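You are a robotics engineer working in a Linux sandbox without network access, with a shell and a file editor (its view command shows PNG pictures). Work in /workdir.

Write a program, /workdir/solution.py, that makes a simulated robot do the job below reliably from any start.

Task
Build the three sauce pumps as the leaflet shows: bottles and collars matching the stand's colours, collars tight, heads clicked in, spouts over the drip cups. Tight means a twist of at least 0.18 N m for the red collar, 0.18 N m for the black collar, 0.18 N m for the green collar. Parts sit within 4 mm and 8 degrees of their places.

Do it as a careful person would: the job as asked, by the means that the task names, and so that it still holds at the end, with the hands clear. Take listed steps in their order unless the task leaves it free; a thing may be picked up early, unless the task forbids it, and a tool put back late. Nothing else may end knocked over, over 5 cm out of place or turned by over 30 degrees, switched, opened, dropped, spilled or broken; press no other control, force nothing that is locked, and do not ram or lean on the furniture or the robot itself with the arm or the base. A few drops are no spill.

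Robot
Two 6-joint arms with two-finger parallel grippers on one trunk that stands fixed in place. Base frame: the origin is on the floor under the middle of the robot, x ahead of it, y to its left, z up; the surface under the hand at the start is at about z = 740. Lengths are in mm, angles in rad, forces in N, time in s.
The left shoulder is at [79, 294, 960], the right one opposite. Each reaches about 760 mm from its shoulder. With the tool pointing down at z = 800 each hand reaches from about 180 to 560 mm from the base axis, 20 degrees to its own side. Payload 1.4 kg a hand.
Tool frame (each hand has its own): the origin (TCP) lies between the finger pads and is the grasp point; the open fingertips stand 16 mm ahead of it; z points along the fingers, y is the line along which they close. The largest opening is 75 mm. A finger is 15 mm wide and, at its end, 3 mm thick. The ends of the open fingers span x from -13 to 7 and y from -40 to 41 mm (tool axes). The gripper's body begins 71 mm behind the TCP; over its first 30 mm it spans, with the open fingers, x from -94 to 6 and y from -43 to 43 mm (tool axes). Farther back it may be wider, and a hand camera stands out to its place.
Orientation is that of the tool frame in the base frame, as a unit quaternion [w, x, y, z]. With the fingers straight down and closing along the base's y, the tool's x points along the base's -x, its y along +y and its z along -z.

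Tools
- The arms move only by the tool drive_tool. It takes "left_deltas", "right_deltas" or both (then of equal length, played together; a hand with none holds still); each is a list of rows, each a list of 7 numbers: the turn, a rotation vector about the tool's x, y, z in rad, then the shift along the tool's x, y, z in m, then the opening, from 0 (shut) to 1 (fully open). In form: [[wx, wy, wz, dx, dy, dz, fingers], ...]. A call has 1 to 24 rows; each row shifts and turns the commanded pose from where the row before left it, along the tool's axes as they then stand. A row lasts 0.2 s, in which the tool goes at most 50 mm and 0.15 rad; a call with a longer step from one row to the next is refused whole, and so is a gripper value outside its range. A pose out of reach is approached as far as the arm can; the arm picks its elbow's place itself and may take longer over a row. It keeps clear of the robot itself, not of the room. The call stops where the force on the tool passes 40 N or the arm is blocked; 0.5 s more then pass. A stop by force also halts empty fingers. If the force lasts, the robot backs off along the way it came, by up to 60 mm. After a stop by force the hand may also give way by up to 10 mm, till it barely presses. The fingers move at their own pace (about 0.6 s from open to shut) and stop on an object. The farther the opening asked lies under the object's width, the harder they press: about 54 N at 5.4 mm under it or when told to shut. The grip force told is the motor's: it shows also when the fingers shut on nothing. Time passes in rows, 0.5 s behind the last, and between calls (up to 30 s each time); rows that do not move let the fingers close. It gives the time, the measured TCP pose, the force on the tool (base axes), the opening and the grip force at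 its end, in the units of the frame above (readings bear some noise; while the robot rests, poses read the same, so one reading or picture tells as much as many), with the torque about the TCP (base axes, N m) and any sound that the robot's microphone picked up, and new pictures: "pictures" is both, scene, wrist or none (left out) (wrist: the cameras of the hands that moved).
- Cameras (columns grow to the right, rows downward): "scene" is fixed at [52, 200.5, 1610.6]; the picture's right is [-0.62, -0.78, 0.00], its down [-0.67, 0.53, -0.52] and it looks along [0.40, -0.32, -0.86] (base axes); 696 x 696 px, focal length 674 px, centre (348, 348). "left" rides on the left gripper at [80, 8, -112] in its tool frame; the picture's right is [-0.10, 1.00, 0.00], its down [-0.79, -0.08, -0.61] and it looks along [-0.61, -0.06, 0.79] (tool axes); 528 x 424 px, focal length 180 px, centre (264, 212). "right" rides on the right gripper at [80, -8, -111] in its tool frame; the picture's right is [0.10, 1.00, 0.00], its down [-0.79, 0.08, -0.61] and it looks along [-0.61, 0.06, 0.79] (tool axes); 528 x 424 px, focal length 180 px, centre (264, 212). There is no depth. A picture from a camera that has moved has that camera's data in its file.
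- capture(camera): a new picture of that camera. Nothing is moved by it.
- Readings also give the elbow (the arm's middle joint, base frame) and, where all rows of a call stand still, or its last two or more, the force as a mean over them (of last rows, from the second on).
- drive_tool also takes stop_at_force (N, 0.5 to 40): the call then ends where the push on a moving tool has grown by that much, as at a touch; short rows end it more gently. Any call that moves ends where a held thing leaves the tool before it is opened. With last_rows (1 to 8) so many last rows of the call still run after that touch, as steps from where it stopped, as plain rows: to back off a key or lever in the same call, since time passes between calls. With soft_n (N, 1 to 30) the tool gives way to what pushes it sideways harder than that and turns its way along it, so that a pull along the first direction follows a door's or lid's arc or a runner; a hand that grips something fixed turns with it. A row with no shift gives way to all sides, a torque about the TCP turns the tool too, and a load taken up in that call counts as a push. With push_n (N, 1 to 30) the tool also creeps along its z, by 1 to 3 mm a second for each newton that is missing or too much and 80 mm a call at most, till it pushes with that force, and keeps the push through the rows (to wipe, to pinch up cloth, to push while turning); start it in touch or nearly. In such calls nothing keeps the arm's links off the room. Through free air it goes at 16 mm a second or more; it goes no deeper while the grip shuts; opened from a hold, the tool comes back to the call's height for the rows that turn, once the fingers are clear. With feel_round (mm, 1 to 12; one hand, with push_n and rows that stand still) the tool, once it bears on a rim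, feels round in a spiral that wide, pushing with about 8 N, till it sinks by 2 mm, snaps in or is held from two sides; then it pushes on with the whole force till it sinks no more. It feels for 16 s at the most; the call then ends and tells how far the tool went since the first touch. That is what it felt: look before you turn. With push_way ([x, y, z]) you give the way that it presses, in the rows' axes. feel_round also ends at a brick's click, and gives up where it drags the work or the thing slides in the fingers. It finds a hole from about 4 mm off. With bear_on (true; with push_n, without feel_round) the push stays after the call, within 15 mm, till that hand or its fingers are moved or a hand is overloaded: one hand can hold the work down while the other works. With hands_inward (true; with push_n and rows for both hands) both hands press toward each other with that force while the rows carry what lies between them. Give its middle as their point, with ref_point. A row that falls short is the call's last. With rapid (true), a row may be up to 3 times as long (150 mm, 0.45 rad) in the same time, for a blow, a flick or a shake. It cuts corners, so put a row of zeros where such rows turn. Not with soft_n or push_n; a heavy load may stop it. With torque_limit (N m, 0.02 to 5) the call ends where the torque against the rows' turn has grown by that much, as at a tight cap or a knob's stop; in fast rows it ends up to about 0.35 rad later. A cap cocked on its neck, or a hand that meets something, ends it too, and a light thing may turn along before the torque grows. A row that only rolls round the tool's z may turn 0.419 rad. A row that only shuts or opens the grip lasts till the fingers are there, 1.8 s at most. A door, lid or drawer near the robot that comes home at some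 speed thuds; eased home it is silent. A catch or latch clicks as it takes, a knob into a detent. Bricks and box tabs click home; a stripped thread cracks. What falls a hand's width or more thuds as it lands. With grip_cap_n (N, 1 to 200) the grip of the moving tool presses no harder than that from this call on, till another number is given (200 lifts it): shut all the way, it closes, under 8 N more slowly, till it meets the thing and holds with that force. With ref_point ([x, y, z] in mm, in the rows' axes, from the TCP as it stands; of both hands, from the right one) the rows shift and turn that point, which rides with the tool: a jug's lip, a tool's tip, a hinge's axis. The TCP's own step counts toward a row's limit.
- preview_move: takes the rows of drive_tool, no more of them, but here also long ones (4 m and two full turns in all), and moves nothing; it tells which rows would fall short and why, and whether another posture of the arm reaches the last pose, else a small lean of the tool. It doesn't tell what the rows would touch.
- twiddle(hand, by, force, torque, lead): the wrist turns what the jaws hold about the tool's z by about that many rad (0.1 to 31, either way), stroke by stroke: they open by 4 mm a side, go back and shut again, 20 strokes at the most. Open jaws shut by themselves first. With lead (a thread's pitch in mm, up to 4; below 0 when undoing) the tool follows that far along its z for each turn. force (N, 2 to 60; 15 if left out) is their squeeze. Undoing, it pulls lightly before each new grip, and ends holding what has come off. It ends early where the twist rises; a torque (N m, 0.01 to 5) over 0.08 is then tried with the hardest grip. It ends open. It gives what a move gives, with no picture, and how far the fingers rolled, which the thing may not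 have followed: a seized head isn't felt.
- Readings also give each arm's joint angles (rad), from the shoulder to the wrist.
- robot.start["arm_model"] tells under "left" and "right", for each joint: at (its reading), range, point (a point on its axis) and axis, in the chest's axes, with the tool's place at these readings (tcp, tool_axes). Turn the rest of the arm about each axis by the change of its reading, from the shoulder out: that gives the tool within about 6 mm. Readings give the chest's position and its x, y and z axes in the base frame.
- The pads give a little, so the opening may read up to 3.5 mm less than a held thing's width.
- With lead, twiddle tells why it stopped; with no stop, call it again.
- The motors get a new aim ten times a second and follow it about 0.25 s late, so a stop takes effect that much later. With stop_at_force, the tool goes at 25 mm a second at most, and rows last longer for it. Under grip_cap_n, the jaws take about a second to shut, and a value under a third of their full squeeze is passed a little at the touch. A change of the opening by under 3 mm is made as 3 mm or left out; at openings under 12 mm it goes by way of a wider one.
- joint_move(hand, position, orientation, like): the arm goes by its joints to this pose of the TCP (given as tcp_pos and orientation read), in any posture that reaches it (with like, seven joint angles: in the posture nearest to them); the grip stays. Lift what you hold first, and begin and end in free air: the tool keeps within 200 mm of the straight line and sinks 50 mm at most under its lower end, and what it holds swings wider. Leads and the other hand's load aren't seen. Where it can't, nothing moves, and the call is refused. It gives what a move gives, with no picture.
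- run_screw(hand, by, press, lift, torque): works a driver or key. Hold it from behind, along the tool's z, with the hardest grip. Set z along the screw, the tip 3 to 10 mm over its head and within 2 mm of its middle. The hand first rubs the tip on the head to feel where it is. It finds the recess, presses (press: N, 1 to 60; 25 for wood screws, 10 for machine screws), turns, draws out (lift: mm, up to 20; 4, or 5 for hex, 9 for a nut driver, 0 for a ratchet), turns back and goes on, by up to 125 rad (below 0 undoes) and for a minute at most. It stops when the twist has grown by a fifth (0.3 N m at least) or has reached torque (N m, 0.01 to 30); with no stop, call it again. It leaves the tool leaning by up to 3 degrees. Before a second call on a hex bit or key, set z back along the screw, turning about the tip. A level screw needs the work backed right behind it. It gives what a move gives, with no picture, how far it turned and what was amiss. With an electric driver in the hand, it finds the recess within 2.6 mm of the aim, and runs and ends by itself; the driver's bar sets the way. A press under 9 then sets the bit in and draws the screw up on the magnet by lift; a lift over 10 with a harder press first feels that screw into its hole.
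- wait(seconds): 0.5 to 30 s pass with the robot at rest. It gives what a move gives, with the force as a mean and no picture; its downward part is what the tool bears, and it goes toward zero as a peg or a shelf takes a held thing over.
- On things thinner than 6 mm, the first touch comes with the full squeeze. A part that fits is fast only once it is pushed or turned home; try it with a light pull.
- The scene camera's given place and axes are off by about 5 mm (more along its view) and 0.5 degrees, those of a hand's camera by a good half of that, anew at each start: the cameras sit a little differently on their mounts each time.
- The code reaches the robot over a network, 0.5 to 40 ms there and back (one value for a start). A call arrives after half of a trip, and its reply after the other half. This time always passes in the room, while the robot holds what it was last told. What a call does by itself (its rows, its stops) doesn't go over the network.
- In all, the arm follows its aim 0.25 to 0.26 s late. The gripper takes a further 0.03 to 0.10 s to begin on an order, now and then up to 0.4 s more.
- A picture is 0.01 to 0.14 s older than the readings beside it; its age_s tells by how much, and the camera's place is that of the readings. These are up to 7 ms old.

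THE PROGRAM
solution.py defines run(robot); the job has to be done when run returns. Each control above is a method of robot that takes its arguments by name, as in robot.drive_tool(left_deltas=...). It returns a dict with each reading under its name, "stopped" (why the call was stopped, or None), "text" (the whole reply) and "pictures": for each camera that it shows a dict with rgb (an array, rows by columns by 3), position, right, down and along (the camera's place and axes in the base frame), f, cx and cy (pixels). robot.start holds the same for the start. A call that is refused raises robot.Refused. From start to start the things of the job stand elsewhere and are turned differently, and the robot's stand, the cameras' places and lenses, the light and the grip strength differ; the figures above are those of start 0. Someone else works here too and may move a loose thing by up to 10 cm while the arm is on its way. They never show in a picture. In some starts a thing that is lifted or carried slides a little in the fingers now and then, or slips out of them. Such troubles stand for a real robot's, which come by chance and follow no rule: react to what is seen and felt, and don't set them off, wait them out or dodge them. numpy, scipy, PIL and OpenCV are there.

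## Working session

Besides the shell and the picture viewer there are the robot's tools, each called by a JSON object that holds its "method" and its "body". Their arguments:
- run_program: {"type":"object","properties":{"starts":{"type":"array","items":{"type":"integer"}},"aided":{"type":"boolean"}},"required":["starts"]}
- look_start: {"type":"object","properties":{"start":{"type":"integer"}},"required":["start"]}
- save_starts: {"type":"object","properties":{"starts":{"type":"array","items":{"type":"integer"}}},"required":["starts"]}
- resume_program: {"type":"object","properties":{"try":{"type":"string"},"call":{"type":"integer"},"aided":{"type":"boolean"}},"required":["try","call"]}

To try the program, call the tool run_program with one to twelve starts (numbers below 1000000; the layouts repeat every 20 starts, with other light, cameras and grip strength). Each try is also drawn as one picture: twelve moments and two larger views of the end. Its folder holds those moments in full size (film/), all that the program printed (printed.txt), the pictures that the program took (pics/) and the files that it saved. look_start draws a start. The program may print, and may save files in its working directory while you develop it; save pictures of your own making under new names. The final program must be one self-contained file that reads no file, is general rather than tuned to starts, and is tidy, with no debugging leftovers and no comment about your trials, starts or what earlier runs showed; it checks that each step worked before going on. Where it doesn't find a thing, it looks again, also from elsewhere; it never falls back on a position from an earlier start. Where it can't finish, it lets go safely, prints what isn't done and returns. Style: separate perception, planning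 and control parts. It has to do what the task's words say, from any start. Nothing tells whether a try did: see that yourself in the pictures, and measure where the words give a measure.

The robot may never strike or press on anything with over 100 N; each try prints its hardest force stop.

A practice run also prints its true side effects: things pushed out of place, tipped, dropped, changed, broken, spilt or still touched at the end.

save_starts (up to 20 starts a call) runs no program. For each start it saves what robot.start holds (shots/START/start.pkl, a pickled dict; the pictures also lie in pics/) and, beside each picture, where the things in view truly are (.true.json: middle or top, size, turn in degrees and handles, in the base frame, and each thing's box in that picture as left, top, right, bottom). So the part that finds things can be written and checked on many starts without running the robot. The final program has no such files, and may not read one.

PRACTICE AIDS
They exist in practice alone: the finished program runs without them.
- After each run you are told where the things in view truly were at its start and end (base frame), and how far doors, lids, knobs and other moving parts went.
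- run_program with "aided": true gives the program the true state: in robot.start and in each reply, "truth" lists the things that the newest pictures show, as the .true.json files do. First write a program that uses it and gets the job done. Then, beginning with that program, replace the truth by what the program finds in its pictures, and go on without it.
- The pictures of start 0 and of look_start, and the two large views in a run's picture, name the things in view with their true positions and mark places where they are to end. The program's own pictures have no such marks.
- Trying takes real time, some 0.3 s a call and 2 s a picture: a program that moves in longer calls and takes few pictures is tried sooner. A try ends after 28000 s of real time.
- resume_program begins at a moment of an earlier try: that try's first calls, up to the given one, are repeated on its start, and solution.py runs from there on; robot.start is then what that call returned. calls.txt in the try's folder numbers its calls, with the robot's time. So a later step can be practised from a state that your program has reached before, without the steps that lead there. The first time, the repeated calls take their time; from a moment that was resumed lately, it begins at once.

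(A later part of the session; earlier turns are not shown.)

```bash
cd /workdir && cat src/k_looking.py src/e_world.py
```

```text
from j_control import *

# ======================================================================================================================
# Control: looking
# ======================================================================================================================

WORK_LOW, WORK_HIGH = np.array([-232.0, -470, -9]), np.array([262.0, 450, 135])
STRAY = np.array([70.0, 80, 0])
ROOM_LOW, ROOM_HIGH = np.array([-260.0, -560, -6]), np.array([330.0, 660, 230])


def grid_over(low, high, step=40.0):
    x, y = np.meshgrid(np.arange(low[0], high[0] + 1, step), np.arange(low[1], high[1] + 1, step))
    return np.stack([x, y, 0 * x + 10], -1).reshape(-1, 3)


class Lookout:
    """Takes pictures, moving the hands for them where need be, and brings the world's record in line with them."""

    def __init__(self, control, random):
        self.control, self.world, self.random = control, control.world, random
        self.last_view = {}

    def look(self, arm, *unsure):
        """A hand camera's view, located by what rests in it, the unsure parts aside.

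        If it is far from what the readings say, the arm may not be at rest yet, or the board have been pushed.
        """
        for last_try in (False, True):
            expected = arm.tool
            view = self.last_view[arm] = hand_view(self.world, arm, self.control.picture(arm.name), unsure)
            P('  look' if view.located else 'NOT LOCATED', arm.name[0], view.fit.count, view.fit.support, pose_step(expected, arm.tool) * D6)  #dbg
            if last_try or view.located and gap_between(expected, arm.tool)[0] < 5.5:
                return view
            self.control.rest(arm, 3)
            self.look_from_above()

    def glance(self, arm):
        """A hand camera's view, placed by the readings alone."""
        return View(self.control.picture(arm.name), arm.tool @ arm.mount,
                    GRIPPER.bodies(inverse(arm.mount), arm.opening)[:3])

    def look_from_above(self):
        view = scene_view(self.world, self.control.picture("scene"))
        follow_board(self.world, view)
        return view

    def find_mount(self, arm):
        pictures, openings = [], []
        for width in (MAX_OPENING, 25):
            self.control.set_fingers(arm, width)
            self.control.rest(arm)
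            pictures.append(self.control.picture(arm.name))
            openings.append(arm.opening)
        arm.mount = fit_mount(arm, pictures, openings).pose

    def look_around(self, points, count, heights=(160, 240), arms=None, earlier=()):
        """Views of these points from new sides, by whichever hand gets the better ones."""
        views, bodies = [], self.world.bodies()

        def seen_from(view):
            quality = sight_quality(view, points, view.pose, view.covered(view.robot, 8))
            return view.eye, quality * in_sight(bodies, view.eye, points)

        seen = [seen_from(view) for view in earlier]
        for _ in range(count):
            options = [(gain * (1 if joint_way(arm.q, HOME) > 60 else 0.6), arm, q) for arm in arms or self.world.arms
                       for q, gain in plan_look(self.world, arm, self.last_view[arm], points, seen, heights, self.random)]
            for _, arm, q in sorted(options, key=lambda option: -option[0])[:8]:
                try:
                    self.control.go(arm, q)
                except Setback:
                    continue
                view = self.look(arm)
                seen.append(seen_from(view))
                if view.located:
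                    views.append(view)
                break
        return views

    def survey(self):
        """Calibrates the arms and finds the leaflet, the heaps and the parts."""
        world, (left, right) = self.world, self.world.arms
        first = scene_view(world, self.control.robot.start["pictures"]["scene"])
        locate_scene_camera(world, first)
        behind = Shape(UNKNOWN).box((BOARD_HALF[0] + 30, -600, TABLE_Z), (400, 600, 300)).finish()
        beside = Shape(UNKNOWN).box((-300, BOARD_HALF[1] + 70, TABLE_Z), (400, 700, 190)).finish()
        world.unseen = [Body(behind, np.eye(4)), Body(beside, np.eye(4))]
        views = []
        for arm in world.arms:
            self.find_mount(arm)
            views.append(self.look(arm))
        views, points = [view for view in views if view.located], grid_over(WORK_LOW + 40, WORK_HIGH - 30)
        views += self.look_around(points[points[:, 1] > 80], 6, (190, 260), [left], views)
        views += self.look_around(points[points[:, 1] < 200], 2, (190, 260), [right], views)
        views += self.look_around(points[points[:, 1] < 200], 7, (150, 230), [right], views)
        self.control.park(right)
        views.append(scene_view(world, self.control.picture("scene")))
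        locate_scene_camera(world, views[-1])
        first.pose = world.scene_pose
        leaflet = find_leaflet(views + [first])
        world.obstacles, world.unseen = ([leaflet], []) if leaflet else ([], world.unseen[:1])
        find_missing(world, views, WORK_LOW, WORK_HIGH, ["bottle"])
        world.obstacles += find_heaps(world, views + [first], ROOM_LOW, ROOM_HIGH)
        find_missing(world, views, WORK_LOW, WORK_HIGH)
        P('SURVEY leaflet', leaflet and leaflet.pose[:3, 3], 'missing', *world.missing())  #dbg
        faint = [part for part in world.parts if part.faint]
        P('FAINT', *[part.kind for part in faint])  #dbg
        for part in faint:
            views += self.look_around(part.middle + 20 * STAR, 2, (110, 200), earlier=views)
        if faint or world.missing():
            views += self.look_around(points, 5, (110, 200), earlier=views)
            world.parts = [part for part in world.parts if part not in faint]
            find_missing(world, views, WORK_LOW, WORK_HIGH)
            P('SURVEY missing', *world.missing())  #dbg

    def search(self, place=None):
        """Takes stock anew of the parts about a place, or of all."""
        low, high = WORK_LOW - STRAY, WORK_HIGH + STRAY + self.world.board_shift() * EX
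        points = grid_over(low + 80, high - 60)
        if place is not None:
            low, high = np.maximum(place - (160, 160, 400), low), np.minimum(place + (160, 160, 400), high)
            points = grid_over(low + 40, high - 30, 30)
        self.look_from_above()
        views = self.look_around(points, 14 if place is None else 5, (130, 230))
        for arm in self.world.arms:
            self.control.park(arm)
        views.append(self.look_from_above())
        check_loose_parts(self.world, views, low, high + 50 * EZ)
        check_pumps(self.world, views)
        check_springs(self.world, views)
        find_missing(self.world, views, low, high + 50 * EZ)
        recognise_seated(self.world)
        P('SEARCHED', place, 'missing', *self.world.missing())  #dbg
from d_vision import *
from dbg import P, D6, snap, tell_truth, describe, checkpoint  #dbg

# ======================================================================================================================
# Perception: what is known of the room, and where the hands' cameras are in it
# ======================================================================================================================


class World:
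    """unseen holds room that is shunned till it has been looked at, and doubted the places where a part was not.

    first_place is the pose at which the board lay at the start.
    """

    def __init__(self, base_pose):
        self.base_pose = base_pose
        self.arms = [ArmState(name, base_pose) for name in ("left", "right")]
        self.parts, self.obstacles, self.unseen, self.doubted = [], [], [], []
        self.scene_pose, self.first_place = None, np.eye(4)
        self.rejected = []  #dbg

    def bodies(self, without=()):
        """All that rests in the room."""
        held = [arm.held for arm in self.arms]
        return FIXTURE + self.obstacles + [p for p in self.parts if p not in held and p not in without]

    def all_but(self, part):
        """Everything else that may hide a part, held things too."""
        return FIXTURE + self.obstacles + [p for p in self.parts if p is not part]

    def other(self, arm):
        return self.arms[1 - self.arms.index(arm)]

    def missing(self):
        return list((Counter(KIT) - Counter(part.kind for part in self.parts)).elements())

    def loose(self):
        return [body for body in self.bodies() if isinstance(body, Part) and body.station is None]

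    def seated(self, name, colour):
        return next((part for part in self.parts if part.kind.name == name and part.station == colour), None)

    def stack(self, name, colour):
        """The parts of a pump that guide the named one, the foremost first."""
        return [self.seated(guide, colour) for guide in FITTINGS[name].guides]

    def spot(self, name, colour, level):
        """The point at a level on the axis along which the named part goes in."""
        for guide in self.stack(name, colour)[:1]:
            return apply(guide.pose, on_axis(level - guide.pose[2, 3]))
        return np.array([RING_X if name == CUP.name else POCKET_X, STATION_Y[colour], level])

    def board_shift(self):
        """How far the rack has come from its first place."""
        rack = np.array([RACK_X, HOLDER_YS[1], 0])
        return norm(apply(self.first_place, rack) - rack)

    def forget(self, part):
        self.parts.remove(part)
        self.doubted.append(part.middle)


def fit_mount(arm, pictures, openings):
    """Finds where the hand's camera sits from the outlines of the fingers."""
    views = [View(picture, arm.mount) for picture in pictures]

    def measure(pose, about):
        pairs = []
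        for view, opening in zip(views, openings):
            view.pose, bodies = pose, GRIPPER.bodies(np.eye(4), opening)[:3]
            edges = Edges(view, bodies[:2], bodies)
            pairs.append((edges, -edges.jacobian(about)))
        return pairs

    return fit_pose(arm.mount, np.zeros(3), spread(0.1 * DEG, 1.5), measure, (5, 3, 2, 1, 0.7))


def hand_view(world, arm, picture, unsure=()):
    """A hand camera's picture with its true pose, found from what rests in it; the arm's calibration learns from it."""
    tool_in_camera = inverse(arm.mount)
    guess, pivot = arm.tool @ arm.mount, tool_in_camera[:3, 3]
    view = View(picture, guess, GRIPPER.bodies(tool_in_camera, arm.opening)[:3], world.other(arm).bodies())
    scene, doubt = world.bodies(), arm.model.doubt(arm.q)
    if arm.held:
        scene = scene + [Body(arm.held.shape, arm.tool @ arm.in_hand)]
    blur = view.focal * (np.sqrt(doubt.diagonal()[:3].max()) + np.sqrt(doubt.diagonal()[3:].max()) / 300)
    marks = FIXTURE if len(Edges(view, FIXTURE, scene)) > 350 else world.bodies(unsure)
    fit = fit_camera(view, marks, scene, doubt, (2.5, 1.2, 0.7), pivot) if blur < 3.5 else Fit(guess, None)
    if fit.support < 0.45:
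        first, view.pose = fit, guess
        search_camera(view, 4 * doubt, pivot)
        fit = max(first, fit_camera(view, marks, scene, doubt, (6, 3, 1.5, 1, 0.7), pivot), key=lambda f: f.support)
    view.located = fit.support > 0.33 and fit.count > 25
    view.pose, view.fit = fit.pose if view.located else guess, fit
    if view.located:
        arm.saw_tool_at(view.pose @ tool_in_camera, fit.information / 4 + np.linalg.inv(spread(0.1, 100)))
        arm.clarity += 0.15 * (fit.support - arm.clarity)
    return view


def scene_view(world, picture):
    view = View(picture, world.base_pose @ picture_pose(picture) if world.scene_pose is None else world.scene_pose)
    view.others = [body for arm in world.arms for body in arm.bodies()]
    return view


def locate_scene_camera(world, view):
    world.scene_pose = fit_camera(view, FIXTURE, world.bodies(), spread(0.03, 15), (8, 4, 2, 1, 0.7)).pose


def follow_board(world, view):
    """The board is loose. If the fixed camera shows it pushed, all that does not ride on it gets its new place."""
    others = [body for body in world.all_but(None) if body not in FIXTURE]

    def fit(turn, way, widths):
        covariance = np.diag(np.square([1e-5, 1e-5, turn, way, way, 1e-3]))
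        return fit_body([view], FIXTURE[0], others, covariance, widths, along=FIXTURE[1:])

    still, pushed = fit(1e-5, 1e-3, (1,)), fit(0.05, 20, (14, 7, 3, 1.5, 1))
    if pushed.support < max(0.3, still.support + 0.08):
        return
    back = inverse(pushed.pose)
    P('BOARD MOVED', pose_step(np.eye(4), pushed.pose) * D6, still.support, pushed.support)  #dbg
    view.pose = world.scene_pose = back @ world.scene_pose
    world.first_place = back @ world.first_place
    for body in world.obstacles + world.unseen + [part for part in world.loose() if ground(part.middle) < 0]:
        body.pose = back @ body.pose
    for arm in world.arms:
        arm.model.move_frame(back)
        arm.seen_miss = np.zeros(6)
```

```bash
cd /workdir && cat src/f_detect.py
```

```text
from e_world import *

# ======================================================================================================================
# Perception: finding the loose things
# ======================================================================================================================


STAR = np.array([way for way in itertools.product((-1, 0, 1), repeat=3) if any(way)], float)
SURE_MERIT = 1.6


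def ramp(value, low, high):
    return np.clip((value - low) / (high - low), 0, 1)


def blurred(image, sigma):
    return cv2.GaussianBlur(np.asarray(image, np.float32), (0, 0), sigma)


def find_leaflet(views):
    """The leaflet as a body, from the step in brightness along its outline; None if it does not show."""
    t = np.linspace(-0.92, 0.92, 12)
    u, v = np.r_[t, t, -1 + 0 * t, 1 + 0 * t], np.r_[0 * t, 1 + 0 * t, 0.5 + t / 2, 0.5 + t / 2]
    outward = np.repeat([[0, -1], [0, 1], [-1, 0], [1, 0]], len(t), 0) / (LEAFLET_HALF, LEAFLET_LENGTH)
    pairs = np.vstack([leaflet_face(*(np.c_[u, v] + way * outward).T) for way in (-8, 8)])
    paper = []
    for view in views:
        level = cv2.morphologyEx(np.log(view.balanced().min(-1) + 10), cv2.MORPH_CLOSE, np.ones((5, 5)))
        paper.append(np.where(view.covered(view.robot + FIXTURE, 3), np.nan, blurred(level, 1)).astype(np.float32))

    def score(places):
        points, total = apply(upright(np.c_[places[:, :2], np.full(len(places), TABLE_Z)], places[:, 2]), pairs), 0
        for view, level in zip(views, paper):
            pixels, depth = view.project(points)
            inner, outer = np.split(np.where(view.inside(pixels, depth), sample(level, pixels), np.nan), 2, 1)
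            total = total + np.nansum(np.clip(inner - outer, -0.05, 0.15), 1)
        return total

    grid = np.stack(np.meshgrid(np.arange(140.0, 320, 8), np.arange(-330.0, 331, 8), np.arange(-0.5, 0.51, 0.04)), -1)
    grid = grid.reshape(-1, 3)
    best = grid[np.concatenate([score(part) for part in np.array_split(grid, 8)]).argmax()]
    leaflet = Body(leaflet_shape(), upright((best[0], best[1], TABLE_Z), best[2]))
    fit = fit_body(views, leaflet, FIXTURE, np.diag(np.r_[3e-4, 3e-4, 0.03, 8, 8, 0.1] ** 2), (5, 3, 1.5, 1))
    return Body(leaflet.shape, fit.pose) if fit.support > 0.4 and fit.count > 40 else None


def render(view, bodies, step=2):
    """Depth and material of these bodies and the table, at every step-th pixel."""
    rows, columns = np.mgrid[:view.size[1] // step, :view.size[0] // step]
    rays = view.rays(np.c_[columns.ravel(), rows.ravel()] * step + (step - 1) / 2)
    covered = view.covered(bodies, 1)[::step, ::step][:rows.shape[0], :rows.shape[1]].ravel()
    depth, material = np.full(len(rays), np.inf), np.zeros(len(rays), int)
    depth[covered], material[covered], _ = first_hits(bodies, view.eye, rays[covered])
    return depth.reshape(rows.shape), material.reshape(rows.shape)


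def local_level(image, weight, sigma):
    """The smooth level of an image among the weighted pixels; small things that stand out are left out of it."""
    small, weight = (cv2.resize(a.astype(np.float32), None, fx=0.25, fy=0.25, interpolation=cv2.INTER_AREA)
                     for a in (image * weight, weight))
    small, trust = small / np.maximum(weight, 1e-6), weight
    for tolerance in (0.12, 0.06, 0.04):
        level = blurred(small * trust, sigma / 4) / np.maximum(blurred(trust, sigma / 4), 1e-6)
        trust = weight / (1 + ((small - level) / tolerance) ** 4)
    return cv2.resize(level, image.shape[::-1], interpolation=cv2.INTER_LINEAR)


class Evidence:
    """For each material and each pixel of a view: whether a part of it shows there (-1 to 1), and how much that says."""

    def __init__(self, view, bodies):
        self.view = view
        depth, behind = render(view, bodies)
        self.depth, self.behind = (cv2.resize(a, tuple(view.size), interpolation=cv2.INTER_NEAREST)
                                   for a in (np.minimum(depth, 1e4).astype(np.float32), behind.astype(np.uint8)))
        self.free = ~view.covered(view.robot, 3)
        self.on_table = self.depth > 9e3
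        red, green, blue = cv2.split(np.log(blurred(view.balanced(), 0.7) + 6))
        self.warm, self.yellow, light = red - green, green - blue, (red + green + blue) / 3
        board = (self.behind == BROWN) & self.free & (np.abs(self.warm - 0.3) < 0.15)
        self.light = light - (np.percentile(light[board], 70) if board.sum() > 300 else 4.6)
        self.neutral = 1 - ramp(np.hypot(self.warm, self.yellow), 0.14, 0.26)

    def near(self, mask, pixels):
        return cv2.dilate(mask.astype(np.uint8), np.ones((2 * pixels + 1,) * 2, np.uint8)) > 0

    def _coloured(self, material):
        if material == YELLOW:
            return ramp(self.yellow, 0.45, 0.7) * (1 - ramp(self.warm, 0.45, 0.6)) * ramp(self.warm, -0.1, 0.05)
        return ramp(self.warm, 0.5, 0.75) if material == RED else ramp(-self.warm, 0.15, 0.35)

    def _black(self):
        share = (1 - ramp(np.hypot(self.warm, self.yellow) + 0.12 * self.light, 0.12, 0.24)) * ramp(-self.light, -0.1, 0.3)
        return share, np.where((self.behind == GREY) & ~self.on_table & (share > 0.3), 0.1, 1)

    def _white(self):
        table = self.on_table & self.free & (self.neutral > 0.5) & (self.light > -0.1)
        tint = self.warm + self.yellow
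        stands_out = self.light - local_level(self.light, table, 14) + tint - local_level(tint, table, 20)
        on_board = self.neutral * ramp(self.light, -0.25, 0.1)
        share = np.where(self.on_table, self.neutral * (0.3 * ramp(np.abs(stands_out), 0.03, 0.1) +
                                                        0.7 * ramp(stands_out, 0.03, 0.12)), on_board)
        unclear = self.near(self.on_table, 1) & self.near(~self.on_table, 1) | (self.behind == GREY) & ~self.on_table
        return share, np.where(unclear & (self.neutral > 0.5), 0, np.where(self.on_table, 0.6, 1))

    def _coil(self):
        level = self.view.balanced().mean(-1)
        speckle = blurred(np.abs(level - cv2.medianBlur(level, 5)), 1.0)
        plain = self.free & ((self.behind == BROWN) | self.on_table)
        speckle = speckle / max(np.median(speckle[plain]), 0.25)
        borders = cv2.morphologyEx(self.behind, cv2.MORPH_GRADIENT, np.ones((5, 5), np.uint8)) > 0
        greyer = 1 - ramp(self.warm + self.yellow, 0.25, 0.5)
        share = np.where(self.on_table, 1, greyer) * ramp(speckle, 1.4, 3.2)
        return share, np.where((borders | ~plain) & (share > 0.3), 0.03, 1)

    def votes(self, material):
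        """Weighted vote, weight and depth of what is known, as the channels of one image."""
        if material in (RED, GREEN, YELLOW):
            share, weight = self._coloured(material), 1.0
        else:
            share, weight = {BLACK: self._black, WHITE: self._white, COIL: self._coil}[material]()
        unclear = self.near(self.behind == material, 1) | self.near((self.behind == PAPER) | (self.behind == UNKNOWN), 3)
        weight = weight * self.free * np.where(unclear, share < 0.3, 1)
        weight = weight * (1 - 0.7 * sum(self._coloured(m) for m in (RED, GREEN, YELLOW) if m != material).clip(0, 1))
        return cv2.merge([np.asarray(a, np.float32) for a in ((2 * share - 1) * weight, weight, self.depth)])


def vote(evidence, images, points):
    """How much the views agree that a table of points lies within parts, from -1 to 1."""
    total = np.zeros(points.shape[:-1] + (2,), np.float32)
    for seen, image in zip(evidence, images):
        view = seen.view
        local = cv2.transform(points, inverse(view.pose)[:3].astype(np.float32))
        depth = np.maximum(local[..., 2], 1)
        pixels = local[..., :2] * (np.float32(view.focal) / depth)[..., None] + view.centre.astype(np.float32)
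        found = cv2.remap(image, pixels, None, cv2.INTER_NEAREST)
        sharpness = (depth > 15) * (depth < found[..., 2] + 3) / (1 + (depth / np.float32(1.6 * view.focal)) ** 2)
        total += found[..., :2] * sharpness[..., None]
    return total[..., 0] / (total[..., 1] + 0.35)


class Cloud:
    """The votes of some views for one material, on a grid over a part of the room."""

    def __init__(self, evidence, material, low, high, step):
        self.low, self.step = np.asarray(low, float), step
        self.points = np.stack(np.meshgrid(*[np.arange(a, b, step, dtype=np.float32) for a, b in zip(low, high)],
                                           indexing="ij"), -1)
        table = self.points.reshape(len(self.points), -1, 3)
        self.values = vote(evidence, [seen.votes(material) for seen in evidence], table).reshape(self.points.shape[:3])

    def at(self, points):
        places = np.moveaxis((points - self.low) / self.step, -1, 0)
        return ndimage.map_coordinates(self.values, places, order=1, cval=-1.0)

    def clear(self, body, margin):
        """Takes the votes out of and around a body."""
        corners = (apply(body.pose, body.shape.corners) - self.low) / self.step
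        block = tuple(slice(max(int(a) - 3, 0), max(int(b) + 4, 0)) for a, b in zip(corners.min(0), corners.max(0)))
        values = self.values[block]
        distance = body.distance(self.points[block].reshape(-1, 3), margin + 1).reshape(values.shape)
        values[distance < margin] = np.minimum(values[distance < margin], 0)
        values[distance < -1.5] = -1

    def peaks(self, size, count):
        smooth = ndimage.gaussian_filter(self.values, 0.45 * size / self.step, mode="constant", cval=-1)
        found = np.nonzero((smooth == ndimage.maximum_filter(smooth, 5)) & (smooth > 0.02))
        return self.points[found][np.argsort(-smooth[found])[:count]].astype(float)

    def likeness(self, kind, poses):
        """How well a part at each pose fills the votes, stands out from them, and could lie still."""
        filled = self.at(apply(poses, kind.core)).mean(-1) - np.maximum(self.at(apply(poses, kind.halo)), 0).mean(-1)
        resting = np.exp(40 * (kind.nearest_rest(poses)[..., 2] - 1))
        resting = resting * np.where(poses[..., 2, 2] > 0.9, 2 if kind.stands else 1, 1)
        return filled + 0.08 * resting - 0.02 * np.clip(np.abs(kind.hover(poses)) - 1, 0, 8)

    def matches(self, kind, peak, random):
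        """The few poses about a peak at which a part of this kind is most likely, with their likeness."""
        turns = Rotation.random(400 if kind.turns == 0 else 1500, random).as_matrix()
        poses = frame(turns, peak - turns @ kind.anchor)
        poses = np.concatenate([poses, shift(-kind.hover(poses)[:, None] * EZ) @ poses])
        poses, found = poses[np.argsort(-self.likeness(kind, poses))[:200]], []
        while len(poses) and len(found) < 4:
            pose = poses[0]
            unlike = poses[:, :3, 2] @ pose[:3, 2] < 0.7
            poses = poses[unlike | (poses[:, :3, 0] @ pose[:3, 0] < 0.7) & (kind.turns == 1)]
            for scale in 0.75 ** np.arange(9):
                steps = np.vstack([np.zeros(6), random.normal(size=(50, 6))]) * scale * np.repeat([0.22, 5], 3)
                trials = pose @ shift(kind.anchor) @ frame(rot(steps[:, :3]), steps[:, 3:]) @ shift(-kind.anchor)
                likeness = self.likeness(kind, trials)
                pose = trials[likeness.argmax()]
            found.append((likeness.max(), kind, pose))
        return found


def find_heaps(world, views, low, high):
    """Bodies about what is coloured and too big to be a part, such as a cloth."""
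    scene, heaps = world.bodies(), []
    evidence = [Evidence(view, scene) for view in views]
    clouds = [Cloud(evidence, material, low, high, 8.0) for material in (RED, GREEN, YELLOW)]
    labels, count = ndimage.label(ndimage.binary_opening(np.max([cloud.values for cloud in clouds], 0) > 0.3))
    for points in (clouds[0].points[labels == k + 1] for k in range(count)):
        if len(points) > 800:
            shape, cells = Shape(UNKNOWN), np.floor(points[:, :2] / 64)
            for cell in np.unique(cells, axis=0):
                inside = points[(cells == cell).all(1)]
                inside = np.vstack([inside, inside * (1, 1, 0) + TABLE_Z * EZ])
                outer = inside[np.unique((inside @ unit(STAR).T).argmax(0))]
                shape.hull(*[outer + 5 * way for way in np.vstack([np.eye(3), -np.eye(3)])])
            heaps.append(Body(shape.finish(), np.eye(4)))
    return heaps


def best_views(views, body, count):
    """The views that show the most of a body."""
    def worth(view):
        pixels, depth = view.project(body.middle)
        shown = view.inside(pixels, depth, -30) and len(Edges(view, [body], FIXTURE + [body]))
        return shown * view.focal / (abs(depth) + 100)

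    worths = np.array([worth(view) for view in views])
    return [views[k] for k in np.argsort(-worths)[:count] if worths[k] > 0]


def laid_to_rest(kind, pose):
    """The nearest pose at which the part lies still on the ground, or stands plumb in a holder."""
    pose = turned(pose, rot_between(kind.nearest_rest(pose), EZ), apply(pose, kind.anchor))
    hover = kind.hover(pose)
    if kind is TUBE and pose[2, 2] > 0.9 and norm(IN_RACK - pose[:3, 3]).min() < 9:
        return shift((IN_RACK[0, 2] - pose[2, 3]) * EZ) @ pose
    return shift(-hover * EZ) @ pose if hover < 4 else pose


def standing_on(up):
    """A turn after which this direction points up."""
    return rot_between(up, EZ) if up[2] > -0.9 else rot(np.pi * EX)


def flipped(kind, pose):
    return turned(pose, rot(np.pi * pose[:3, 0]), apply(pose, kind.shape.centre if kind is TUBE else kind.anchor))


def spun(pose, count):
    """The pose turned about its own axis, in so many steps all round."""
    return pose @ upright(np.zeros(3), np.arange(1, count) * 2 * np.pi / count)


def plausibility(kind, fit):
    """The support of a fit, less much if the part is sunk in the ground, or is made to stand and is upside down."""
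    return fit.support - 0.25 * (kind.stands and fit.pose[2, 2] < -0.5) - 0.4 * ramp(-kind.hover(fit.pose), 3, 10)


def may_lean(kind, pose, scene):
    """Whether a part at this pose is near a step in the ground, or near something that could prop it up."""
    skin, props = apply(pose, kind.skin), [body for body in scene if body is not FIXTURE[0]]
    return np.ptp(ground(skin)) > 0 or min(body.distance(skin, 6).min() for body in props) < 5


def fit_part(views, part, scene, turn, way, widths):
    """The best fit near the part's pose; one at rest is preferred to a free one that is hardly better."""
    free = fit_body(views, part, scene, spread(turn, way), widths)
    resting = laid_to_rest(part.kind, free.pose)
    if gap_between(resting, free.pose)[1] > 2.5 * turn:
        return free
    level = fit_body(views, Body(part.shape, resting), scene, np.diag(np.r_[0.004, 0.004, turn, way, way, 0.4] ** 2),
                     widths[-3:])
    level.support += 0.03
    return free if free.support > level.support + (0 if may_lean(part.kind, level.pose, scene) else 0.09) else level


def outline_matches(views, scene, kind, peak):
    """The few poses at rest about a peak at which a part's outlines lie best on edges that the scene leaves unexplained."""
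    slopes, found = [], []
    for view in views:
        level = blurred(np.log(view.balanced().mean(-1) + 10), 0.5 + 1.2 * view.focal / norm(view.eye - peak))
        slope = np.dstack(np.gradient(level)[::-1])
        slopes.append(slope / (norm(slope)[..., None] + np.float32(0.02)))
    offsets = np.mgrid[-21:22:3.0, -21:22:3.0, :1].reshape(3, -1).T
    for up in kind.rests:
        spins = 1 if kind.turns == 0 and abs(up[2]) == 1 else 24
        for turn in rot_about(EZ, np.arange(spins) * 2 * np.pi / spins) @ standing_on(up):
            poses = frame(turn, peak + offsets - turn @ kind.anchor)
            poses = shift(-kind.hover(poses)[:, None] * EZ) @ poses
            body, total, count = Body(kind.shape, poses[len(poses) // 2]), 0, 40
            for view, slope in zip(views, slopes):
                edges = Edges(view, [body], scene + [body])
                if len(edges):
                    steep = sample(slope, view.project(edges.points + (poses - body.pose)[:, None, :3, 3])[0])
                    across, along = (np.abs(np.sum(steep * way, -1)) for way in (edges.normals, edges.normals[:, ::-1] * (1, -1)))
                    total, count = total + (across - along).sum(1), count + len(edges)
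            found.append((np.max(total) / count, poses[np.argmax(total)]))
    return [(kind, pose) for _, pose in sorted(found, key=lambda entry: -entry[0])[:3]]


def best_match(views, scene, cloud, options, peak):
    """The merit, the fit and the kind of the part that best explains a peak; options are its likely kinds and poses."""
    def judged(kind, pose):
        fit = fit_part(near, Part(kind, pose), scene, 0.2, 4, (3, 1.5, 1, 0.7))
        return 2 * plausibility(kind, fit) + cloud.likeness(kind, fit.pose), fit, kind

    near, rivals = best_views(views, Part(*options[0]), 7), options + [(options[0][0], flipped(*options[0]))]
    rivals += [(kind, turn) for kind, pose in rivals if kind is HEAD for turn in spun(pose, 2)]
    results = [judged(*rival) for rival in rivals]
    if max(merit for merit, _, _ in results) < SURE_MERIT:
        kinds = dict.fromkeys(kind for kind, _ in options if kind is not SPRING)
        results += [judged(*rival) for kind in kinds for rival in outline_matches(near, scene, kind, peak)]
    return max(results, key=lambda result: result[0])


def find_parts(world, views, wanted, low, high):
    """Adds to the world those of the wanted kinds, all of one material, that the views show."""
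    scene, random = world.bodies(), np.random.default_rng(0)
    cloud = Cloud([Evidence(view, scene) for view in views], wanted[0].material, low, high, 4.0)
    for body in scene:
        cloud.clear(body, 0)
    wanted, found = list(wanted), []
    groups = [([option for kind in dict.fromkeys(wanted) for option in cloud.matches(kind, peak, random)], peak)
              for peak in cloud.peaks(wanted[0].thickness, 7 + 2 * len(wanted))]
    while wanted and groups:
        groups = [(sorted(((cloud.likeness(kind, pose), kind, pose) for _, kind, pose in options if kind in wanted),
                          key=lambda option: -option[0]), peak) for options, peak in groups]
        groups = sorted((group for group in groups if group[0]), key=lambda group: group[0][0][0])
        if not groups or groups[-1][0][0][0] < -0.15:
            break
        options, peak = groups.pop()
        options = [option[1:] for option in options[:4] if option[0] > options[0][0] - 0.25]
        merit, fit, kind = best_match(views, scene, cloud, options, peak)
        part = Part(kind, fit.pose)
        part.faint = merit < SURE_MERIT
        part.debug = (merit, fit.support, fit.count, peak)  #dbg
        doubts = sum(norm(part.middle - place) < 15 for place in world.doubted)
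        known = any((other.distance(apply(part.pose, kind.core), 1) < 0).mean() > 0.35
                    for other in world.parts + found if other.kind.name == kind.name)
        afloat = kind.hover(part.pose) > 30 and min(body.distance(apply(part.pose, kind.skin), 9).min() for body in scene) > 6
        plain = kind is SPRING and cloud.likeness(kind, part.pose) < 0.3
        if merit > 0.95 + 0.15 * doubts and fit.support > 0.3 and not (known or afloat or plain):
            found.append(part)
            wanted.remove(kind)
            scene.append(part)
            cloud.clear(part, 6)
        else:  #dbg
            world.rejected.append(part)  #dbg
    world.parts += found
    for part in found: P('  found', part.kind, part.middle, 'up', part.pose[2, 2], np.array(part.debug[:2]) * 10, tell_truth(part))  #dbg


def find_racked_tubes(world, views):
    """Tubes that hang in the rack hardly stand out from the table behind them, so each hole is tried by outlines."""
    for tube in (Part(TUBE, upright(place)) for place in IN_RACK):
        near = best_views(views, tube, 7)
        if near and TUBE in world.missing() and all(norm(part.middle - tube.middle) > 20 for part in world.parts):
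            fit = fit_part(near, tube, world.bodies(), 0.03, 1, (2, 1, 0.7))
            if fit.count > 120 and fit.support > 0.42:
                world.parts.append(Part(TUBE, fit.pose))
                world.parts[-1].debug = (2, fit.support, fit.count, [])  #dbg
                P('  found racked', tube.middle, fit.support)  #dbg


def find_missing(world, views, low, high, names=tuple(FITTINGS)):
    """Adds to the world the missing parts, of these names, that the views show between two corners."""
    if TUBE.name in names:
        find_racked_tubes(world, views)
    for name in ("bottle", "drip cup", "collar", "tube", "spring"):
        missing = [kind for kind in world.missing() if kind.name in names]
        missing = [kind for kind in missing if kind.name == name or (name, kind) == ("tube", HEAD)]
        for material in dict.fromkeys(kind.material for kind in missing):
            find_parts(world, views, [kind for kind in missing if kind.material == material], low, high)
```

```bash
cd /workdir && cat src/f_track.py src/i_plans.py
```

```text
from f_detect import *

# ======================================================================================================================
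# Perception: keeping track of the parts that are known
# ======================================================================================================================

FINE, COARSE = (2.5, 1.2, 0.7, 0.6), (6, 3, 1.5, 1, 0.7)


def farthest_shift(part, pose):
    """How far a part's surface would have to go for it to take this pose; a turn that does not show is left out."""
    if not part.kind.turns:
        pose = frame(rot_between(part.pose[:3, 2], pose[:3, 2]) @ part.pose[:3, :3], pose[:3, 3])
    return norm(apply(pose, part.kind.corners) - apply(part.pose, part.kind.corners)).max()


def lookalikes(part):
    """Other poses for which a loose part may have been mistaken, or into which it may have sunk."""
    kind, poses = part.kind, [] if part.kind in (SPRING, TUBE) else [flipped(part.kind, part.pose)]
    if kind is HEAD:
        poses += [*spun(part.pose, 10), *spun(poses[0], 2)]
    if kind.hover(part.pose) > 2:
        poses.append(laid_to_rest(kind, shift(-kind.hover(part.pose) * EZ) @ part.pose))
    return poses


def refit_resting(world, part, views, turn=2 * DEG, way=1.5, rivals=()):
    """Corrects the pose of a part that lies loose, if the views bear it out; a rival pose has to fit clearly better."""
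    scene = world.all_but(part)
    fit = fit_part(views, part, scene, turn, way, (3, 1.5, 1, 0.7))
    for pose in rivals:
        rival = fit_part(views, Part(part.kind, pose), scene, 3 * turn, 1.5 * way, COARSE)
        lead = plausibility(part.kind, rival) - plausibility(part.kind, fit)
        if rival.support > 0.4 and lead > 0.04 and rival.count > 0.6 * fit.count:
            P('  rival', fit.count, fit.support, rival.count, rival.support)  #dbg
            fit = rival
    P('  refit', part.kind, pose_step(part.pose @ shift(part.shape.centre), fit.pose @ shift(part.shape.centre)) * D6, fit.count, fit.support)  #dbg
    if fit.good:
        part.pose = fit.pose
    snap(views[0], [part], world.bodies(), 'refit', part.middle)  #dbg
    return fit


def refit_seated(world, part, views, way, along=()):
    """Corrects the place of a part that stands plumb, and of those that go along with it.

    way is the doubt about it: one number, or one along the first view's line of sight and one across it.
    """
    centre = on_axis(part.shape.centre[2])
    sight, deep = axes_from(EZ, apply(part.pose, centre) - views[0].eye), np.broadcast_to(way, 2)
    covariance = block_diag(np.diag(np.square([0.001, 0.001, 0.03])), sight * np.square([deep[1], deep[0], 0.4]) @ sight.T)
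    fit = fit_body(views, part, [body for body in world.all_but(part) if body not in along], covariance, FINE, centre, along)
    P('  seated' if not along else '  track', part.kind, apply(fit.pose, centre) - apply(part.pose, centre), fit.count, fit.support)  #dbg
    if fit.usable:
        moved = upright(apply(fit.pose, centre) * (1, 1, 0) + part.pose[2, 3] * EZ, heading(fit.pose[:3, 0]))
        motion = moved @ inverse(part.pose)
        for body in (part, *along):
            body.pose = motion @ body.pose
    return fit


def refit_level(world, collar, views):
    """A loose collar rests higher by up to a pitch, as the starts of the threads happen to meet."""
    def support(pose):
        return fit_body(views, Body(collar.shape, pose), world.all_but(collar), spread(0.002, 0.3), FINE[1:]).support

    higher = shift(0.8 * THREAD_PITCH * EZ) @ collar.pose
    if support(higher) > support(collar.pose) + 0.1:
        collar.pose = higher


def refit_head(world, head, views, reach=np.pi):
    """Turns a seated head to where the views show its spout. Till it is clicked in, it leans and swings freely."""
    scene, covariance = world.all_but(head), np.diag(np.square([0.05, 0.05, 0.15, 0.7, 0.7, 0.8]))
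    angles = heading(head.pose[:3, 0]) + np.arange(-reach, reach, 12 * DEG)
    fit = max((fit_body(views, Body(head.shape, pose), scene, covariance, (4, 2, 1, 0.7), np.zeros(3))
               for pose in upright(head.pose[:3, 3], angles)), key=lambda fit: fit.merit)
    P('  head', pose_step(head.pose, fit.pose) * D6, 'heading', np.degrees(heading(fit.pose[:3, 0])), fit.count, fit.support, tell_truth(head))  #dbg
    if fit.good:
        head.pose = upright(head.pose[:3, 3], heading(fit.pose[:3, 0]))
    return fit


def steer_by(world, arm, view, stack, point):
    """Corrects the hand's pose, across the line of sight to a point, by where a pump's parts show in its view."""
    sight = axes_from(point - view.eye, EZ)
    covariance = block_diag((0.25 * DEG) ** 2 * np.eye(3), sight * np.square([1.5, 1.5, 0.1]) @ sight.T)
    fit = fit_body([view], stack[0], [body for body in world.all_but(stack[0]) if body not in stack], covariance, FINE,
                   apply(inverse(stack[0].pose), point), stack[1:])
    P('  steer', apply(fit.pose @ inverse(stack[0].pose), point) - point, fit.count, fit.support)  #dbg
    if fit.usable:
        back = stack[0].pose @ inverse(fit.pose)
        view.pose = back @ view.pose
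        arm.saw_tool_at(back @ arm.tool)


def fit_held(world, arm, view, swing, slide, widths):
    """The held part's pose, if it may have swung between the pads and slid across the line of sight."""
    part, tool = arm.held, arm.tool[:3, :3]
    sight = axes_from(apply(part.pose, arm.site) - view.eye, tool[:, 1])
    covariance = block_diag(tool * np.square([0.7 * DEG, swing, 0.7 * DEG]) @ tool.T,
                            sight * np.square([slide, 0.5, 0.05]) @ sight.T)
    return fit_body([view], part, world.all_but(part), covariance, widths, arm.site)


def set_held(arm, pose):
    P('  in hand', arm.held.kind, pose_step(arm.in_hand @ shift(arm.site), inverse(arm.tool) @ pose @ shift(arm.site)) * D6)  #dbg
    arm.held.pose, arm.in_hand = pose, inverse(arm.tool) @ pose


def refit_held(world, arm, view):
    """Corrects the held part's pose in the hand a little; tells whether the view showed it."""
    fit = fit_held(world, arm, view, 0.7 * DEG, 1.2, FINE)
    shown = fit.support > 0.25 and fit.count > 6
    if shown:
        set_held(arm, fit.pose)
    return shown


def notice_slip(world, arm, view):
    """Corrects the held part's pose in the hand only if another one fits clearly better; tells whether it did.

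    A picture hardly shows a slip along the line of sight, so that share is inferred: things slip downward.
    """
    part = arm.held
    firm = fit_held(world, arm, view, 0.3 * DEG, 0.4, FINE[1:])
    slipped = max((fit_held(world, arm, view, *doubt) for doubt in (
        (3 * DEG, 2, FINE), (8 * DEG, 5, COARSE), (20 * DEG, 8, (12, *COARSE)))), key=lambda fit: fit.support)
    moved = farthest_shift(part, slipped.pose)
    P('  slip?', firm.count, firm.support, slipped.count, slipped.support, moved)  #dbg
    slid = slipped.good and slipped.support - firm.support > max(0.37 * slipped.support, 5.5 / slipped.count) and moved > 1
    if slid:
        site, closing = apply(part.pose, arm.site), arm.tool[:3, 1]
        sight, down = unit(site - view.eye), closing * closing[2] - EZ
        shown = down - sight * (sight @ down)
        fall = max(0, (apply(slipped.pose, arm.site) - site) @ shown / (shown @ shown + 0.05))
        set_held(arm, shift(fall * (sight @ down) * sight) @ slipped.pose)
        refit_held(world, arm, view)
    snap(view, [part], world.all_but(None), 'slipped' if slid else 'held', part.middle)  #dbg
    return slid


def check_loose_parts(world, views, low, high):
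    """Corrects the loose parts between two corners, and strikes out those that the views show to be gone."""
    for part in world.loose():
        near = best_views(views, part, 5) if (part.middle > low).all() and (part.middle < high).all() else []
        if near:
            fit = refit_resting(world, part, near, 4 * DEG, 2.5, lookalikes(part))
            if fit.count > 60 and fit.support < 0.3:
                world.parts.remove(part)
                P('  struck out', part.kind, part.middle)  #dbg


def seat_of(world, part, colour):
    """The pose, nearest in its heading, at which a part sits in a pump."""
    name = part.kind.name
    lowest = {"collar": TIGHT_LEVEL, "head": CLICKED_LEVEL}.get(name, FITTINGS[name].seat)
    highest = FITTINGS[name].seat + THREAD_PITCH * (name == "collar")
    level = lowest if part.fast else np.clip(part.pose[2, 3], lowest, highest)
    return upright(world.spot(name, colour, level), heading(part.pose[:3, 0]))


def spout_miss(head):
    """The angle by which a head has to turn for its spout to be over the cup."""
    return wrap(SPOUT_HEADING - heading(head.pose[:3, 0]))


def is_done(part):
    """Whether a part that sits in its pump needs no more work."""
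    if part.kind is HEAD:
        return part.fast and abs(spout_miss(part)) < 5 * DEG
    return part.fast or part.kind.name != "collar"


def holds_spring(world, tube, views):
    """Whether a coil shows in a tube's mouth, which is dark and smooth when empty; None if no view shows the mouth."""
    scene, fillings = [body for body in world.all_but(tube) if body.shape is not SPRING.shape], []
    for view in best_views(views, tube, 5):
        pose = fit_body([view], tube, scene, spread(0.002, 1), FINE).pose
        rim, coil = (apply(pose, circle_points(on_axis(TUBE_HEIGHT), EZ, radius, 20)[0]) for radius in (9, 5.6))
        pixels, depth = view.project(np.array([rim, coil]))
        shown = view.inside(pixels, depth).all() and (first_hits(scene + view.robot, view.eye, rim - view.eye)[0] > 1).all()
        if shown and 2 * BORE_RADIUS * view.focal / depth.mean() * unit(view.eye - rim[0])[2] > 9:
            rim, coil = view.colours(pixels)
            fillings.append((np.percentile(coil[:, 0], 80) + np.median(coil[:, 3])) / np.percentile(rim[:, 0], 70))
    P('  mouth', tube.station, np.array(fillings) * 100)  #dbg
    return np.median(fillings) > 0.6 if fillings else None


def sits_right(world, part, views):
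    """Whether the views bear out that a part sits in its pump; its pose and those of the parts under it follow them."""
    name = part.kind.name
    stack, part.pose = world.stack(name, part.station), seat_of(world, part, part.station)
    if part.kind is HEAD:
        refit_seated(world, stack[0], views, 1.5, stack[1:])
        part.pose = seat_of(world, part, part.station)
        fit = refit_head(world, part, views)
        snap(views[0], [Body(part.shape, fit.pose)], world.all_but(part), 'sits', part.middle)  #dbg
        return fit.support > 0.42 and gap_between(fit.pose, part.pose)[0] < 3.5
    if part.kind is SPRING:
        refit_seated(world, stack[0], views, 1.5, [*stack[1:], part])
        snap(views[0], [part], world.bodies(), 'sits', part.middle)  #dbg
        return bool(holds_spring(world, stack[0], views))
    if stack:
        refit_seated(world, part, views, 1.5, stack)
    if name == "collar" and not part.fast:
        refit_level(world, part, views)
    seat = seat_of(world, part, part.station)
    seated = refit_seated(world, part, views, 0.5 if stack else 2.0)
    free = fit_body(views, part, world.all_but(part), spread(10 * DEG, 5), COARSE)
    P('  sits?', part.kind, part.pose[:3, 3] - seat[:3, 3], np.degrees(heading(part.pose[:3, 0])), seated.count, seated.support, 'free', free.support, pose_step(part.pose, free.pose) * D6, tell_truth(part))  #dbg
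    snap(views[0], [part], world.bodies(), 'sits', part.middle)  #dbg
    astray = free.support > seated.support + 0.15 and farthest_shift(part, free.pose) > FITTINGS[name].snug
    on_ring = part.kind is CUP and angle_between(free.pose[:3, 2], EZ) > 4 * DEG and free.pose[2, 3] > seat[2, 3] + 0.4
    if free.good and (astray or on_ring):
        part.pose = free.pose
        return False
    return seated.support > 0.2 and norm(part.pose[:2, 3] - seat[:2, 3]) < 3.7


def check_pumps(world, views):
    """Strikes out each pump whose bottle the views show to be gone from its pocket."""
    for colour in STATION_Y:
        bottle = world.seated("bottle", colour)
        if bottle:
            fit = fit_body(best_views(views, bottle, 4), bottle, world.all_but(bottle), spread(0.02, 1.5), (3, 1.5, 1, 0.7))
            P('  pump', colour, fit.count, fit.support)  #dbg
            if fit.count > 100 and fit.support < 0.2:
                world.parts = [part for part in world.parts if part.station != colour or part.kind is CUP]


def check_springs(world, views):
    """Brings the record in line with what the mouths of the open pumps show."""
    for colour in STATION_Y:
        if all(world.stack("spring", colour)) and not world.seated("head", colour):
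            seat = Part(SPRING, upright(world.spot("spring", colour, FITTINGS["spring"].seat)))
            filled, seat.station = holds_spring(world, world.seated("tube", colour), views), colour
            if filled is not None:
                world.parts = [part for part in world.parts if part.kind is not SPRING or norm(part.middle - seat.middle) > 9]
                world.parts += [seat] if filled else []


def recognise_seated(world):
    """Gives a station to each part that was taken for loose but sits in an empty place of a pump."""
    for name, colour in itertools.product(FITTINGS, STATION_Y):
        for part in world.loose():
            if part.kind.name == name != "spring" and part.kind.colour in ("", colour) and all(world.stack(name, colour)):
                miss = farthest_shift(part, seat_of(world, part, colour))
                if not world.seated(name, colour) and miss < FITTINGS[name].snug:
                    part.station = colour
from h_grasps import *

# ======================================================================================================================
# Planning: where parts go in the pumps, and the strokes that turn them there
# ======================================================================================================================


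def spout_headings(world, head, colour):
    """Headings from which the spout can be swung over its cup without meeting another pump."""
    others = [part for part in world.parts if part.station not in (None, colour)]
    headings = [SPOUT_HEADING]
    for way in (1, -1):
        for angle in SPOUT_HEADING + way * np.arange(1, 14) * 10 * DEG:
            pose = upright(world.spot("head", colour, FITTINGS["head"].seat), angle)
            if clearances(apply(pose, head.skin), others, 10).min() < 8:
                break
            headings.append(angle)
    return np.array(headings)


def berths_in_pump(world, part, colour):
    name = part.kind.name
    fitting = FITTINGS[name]
    headings = spout_headings(world, part, colour) if part.kind is HEAD else [SPOUT_HEADING]
    return [Berth(upright(world.spot(name, colour, fitting.seat + drop), angle),
                  lift=max(fitting.mouth + 12 - fitting.seat - drop, 25), guided=True,
                  cost=2.4 * (drop - fitting.drops[0]) / (fitting.drops[-1] + 1) + 0.4 * abs(angle - SPOUT_HEADING))
            for drop in fitting.drops for angle in headings]


def plumb(pose, point):
    """The pose stood upright about a point in its own frame."""
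    return turned(pose, rot_between(pose[:3, 2], EZ), apply(pose, point))


def tool_over(arm, tip, target):
    """The tool's pose at which the held part stands plumb with its tip at the target."""
    pose = plumb(arm.held.pose, tip)
    if arm.held.kind.turns == 4:
        pose = turned(pose, rot(-wrap(heading(pose[:3, 0]), np.pi / 2) * EZ), apply(pose, tip))
    return shift(target - apply(pose, tip)) @ pose @ inverse(arm.in_hand)


def plan_sighting(world, arm, sample_view, stack, mouth):
    """A pose beside the mouth from which the hand's camera sees the most of it past the held part; None without any."""
    tools = np.array([tool_over(arm, np.zeros(3), point) for point in circle_points(mouth + 12 * EZ, EZ, 28, 8)[0]])
    q, room = arm.model.solve(tools)
    free = (room > 0.02) & (Space.of(world, arm).clearance(q, 8) > 5)

    def shown(tool):
        view = copy.copy(sample_view)
        view.pose = tool @ arm.mount
        return len(Edges(view, stack[:1], stack + [Body(arm.held.shape, tool @ arm.in_hand)]))

    return max(tools[free], key=shown, default=None)


class Hunch:
    """Where a mouth may truly lie from where it seems to be. It is least sure along the line of sight."""

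    STEP = 0.2

    def __init__(self, sight, play):
        self.sight, self.play = unit(sight), play
        self.along, aside = np.mgrid[-30:31, -30:31] * self.STEP
        self.offsets = np.stack([aside, self.along, 0 * aside], -1) @ axes_from(EZ, sight).T
        self.odds = (1 + ((self.along / 1.3) ** 2 + (aside / 0.5) ** 2) / 3) ** -2.5
        self.drifts = []

    def aim(self):
        """The offset to start from, given that the tip drifts aside as it is lowered."""
        chance = ndimage.gaussian_filter(self.odds, np.hypot(0.4, self.play / 2) / self.STEP, mode="constant")
        return self.offsets.reshape(-1, 3)[chance.argmax()] - sum(self.drifts) / (len(self.drifts) + 0.8)

    def rule_out(self, start, offset):
        """Takes in that the tip, lowered from one offset from the mouth, has met the rim at another."""
        self.drifts.append((offset - start) * (1, 1, 0))
        self.odds *= 0.1 + 0.9 * ramp(norm((self.offsets - offset)[..., :2]), self.play - 0.3, self.play + 0.5)

    def feel_depth(self, offset):
        """Takes in the height at which the tip seems to be while it lies on the rim."""
        along = offset[2] * norm(self.sight[:2]) / min(self.sight[2], -0.1)
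        P('  depth says', along)  #dbg
        self.odds *= (1 + ((self.along - along) * self.sight[2] / 0.55) ** 2 / 3) ** -1.5


@dataclass
class Stroke:
    """A grip about a seated part's axis, given for an axis through the origin, and the angle that it can swing by."""
    arm: ArmState
    grip: np.ndarray
    hand_way: np.ndarray
    opening: float
    angle: float


def plan_towing(world, way):
    """A hold on a free peg or socket, by which the board can be slid along a way; None without any."""
    bodies, options = world.bodies(), []
    pins = [(np.array([x, y, z]), width) for x, z, width in ((SOCKET_X, 17, 18.4), (PEG_X, 10, 8.6)) for y in HOLDER_YS]
    for arm, (pin, width) in itertools.product(world.arms, pins):
        if clearances(pin[None], world.loose(), 20)[0] > 15:
            azimuths, tilts = np.mgrid[-180:180:15, 0:21:10].reshape(2, -1) * DEG
            tools = tool_pose(pin, azimuths, tilts) @ shift((-PAD_X, 0, -10))
            costs = sum(posture_cost(arm, shift(offset) @ tools)[0] for offset in (0 * EZ, 50 * EZ, way))
            costs += sum(crowding(hand_clearances(shift(rise * EZ) @ tools, width + 12, bodies, ridges_of(bodies)))
                         for rise in (0, 20, 50))
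            costs += tilts + 2 * np.abs(np.cross(tools[:, :3, 1], unit(way))[:, 2]) + 8 / width + abs(pin[1] + 255) / 200
            tool = tools[costs.argmin()]
            options.append((costs.min(), Hold(arm, None, tool, None, width, pin, tool[:3, 1], 50 * EZ, None, width + 12)))
    cost, hold = min(options, key=lambda option: option[0], default=(NO_WAY, None))
    return hold if cost < NO_WAY else None


def plan_stroke(world, part, centre, width, wanted):
    """The grip at the centre that turns a part best by the wanted angle about the vertical; None without any."""
    step, opening, options = 5 * DEG, width + 2 * FINGER_ROOM, []
    bodies = world.bodies([part])
    ridges = ridges_of(bodies)
    for arm, tilt, depth in itertools.product(world.arms, np.arange(0, 71, 10) * DEG, (6, 10)):
        azimuths = heading(centre - arm.root) + np.copysign(step, wanted) * np.arange(-26, 27)
        grips = tool_pose(np.zeros(3), azimuths, tilt) @ shift((-PAD_X, 0, -depth))
        tools = shift(centre) @ grips
        cost, q = posture_cost(arm, tools)
        usable = np.flatnonzero(cost < NO_WAY)
        if not len(usable):
            continue
        room = hand_clearances(tools[usable], opening, bodies, ridges)
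        cost[usable] += crowding(room - 1) + crowding(link_clearances(arm, q[usable], bodies, 15) - 6)
        for first in np.flatnonzero(cost < NO_WAY):
            worst = np.maximum.accumulate(cost[first:first + 1 + int(min(abs(wanted), 2.6) / step + 0.99)])
            angles = np.minimum(step * np.arange(len(worst)), abs(wanted))
            total = worst + 0.5 * np.maximum((abs(wanted) + 0.01) / (angles + 0.01), 1 + 2 * (angles < abs(wanted)))
            options.append((total.min() + 0.5 * tilt + 6 * max(tilt - 45 * DEG, 0) + 0.03 * depth, arm, grips[first], angles[total.argmin()]))
    for cost, arm, grip, angle in sorted(options, key=lambda option: option[0]):
        if cost >= NO_WAY:
            break
        for way in 50 * unit([EZ - grip[:3, 2], EZ, -grip[:3, 2]]):
            tools = shift(centre + np.linspace(0, 1, 7)[:, None] * way) @ grip
            shut = part.distance(hand_points(tools[:1], width + 2)[0], 3).min()
            room = hand_clearances(tools, opening, bodies + [part], ridges_of(bodies + [part])).min()
            if shut > 0 and room > 1.6 and posture_cost(arm, tools)[0].max() < NO_WAY:
                return Stroke(arm, grip, way, opening, np.copysign(angle, wanted))
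    return None
```

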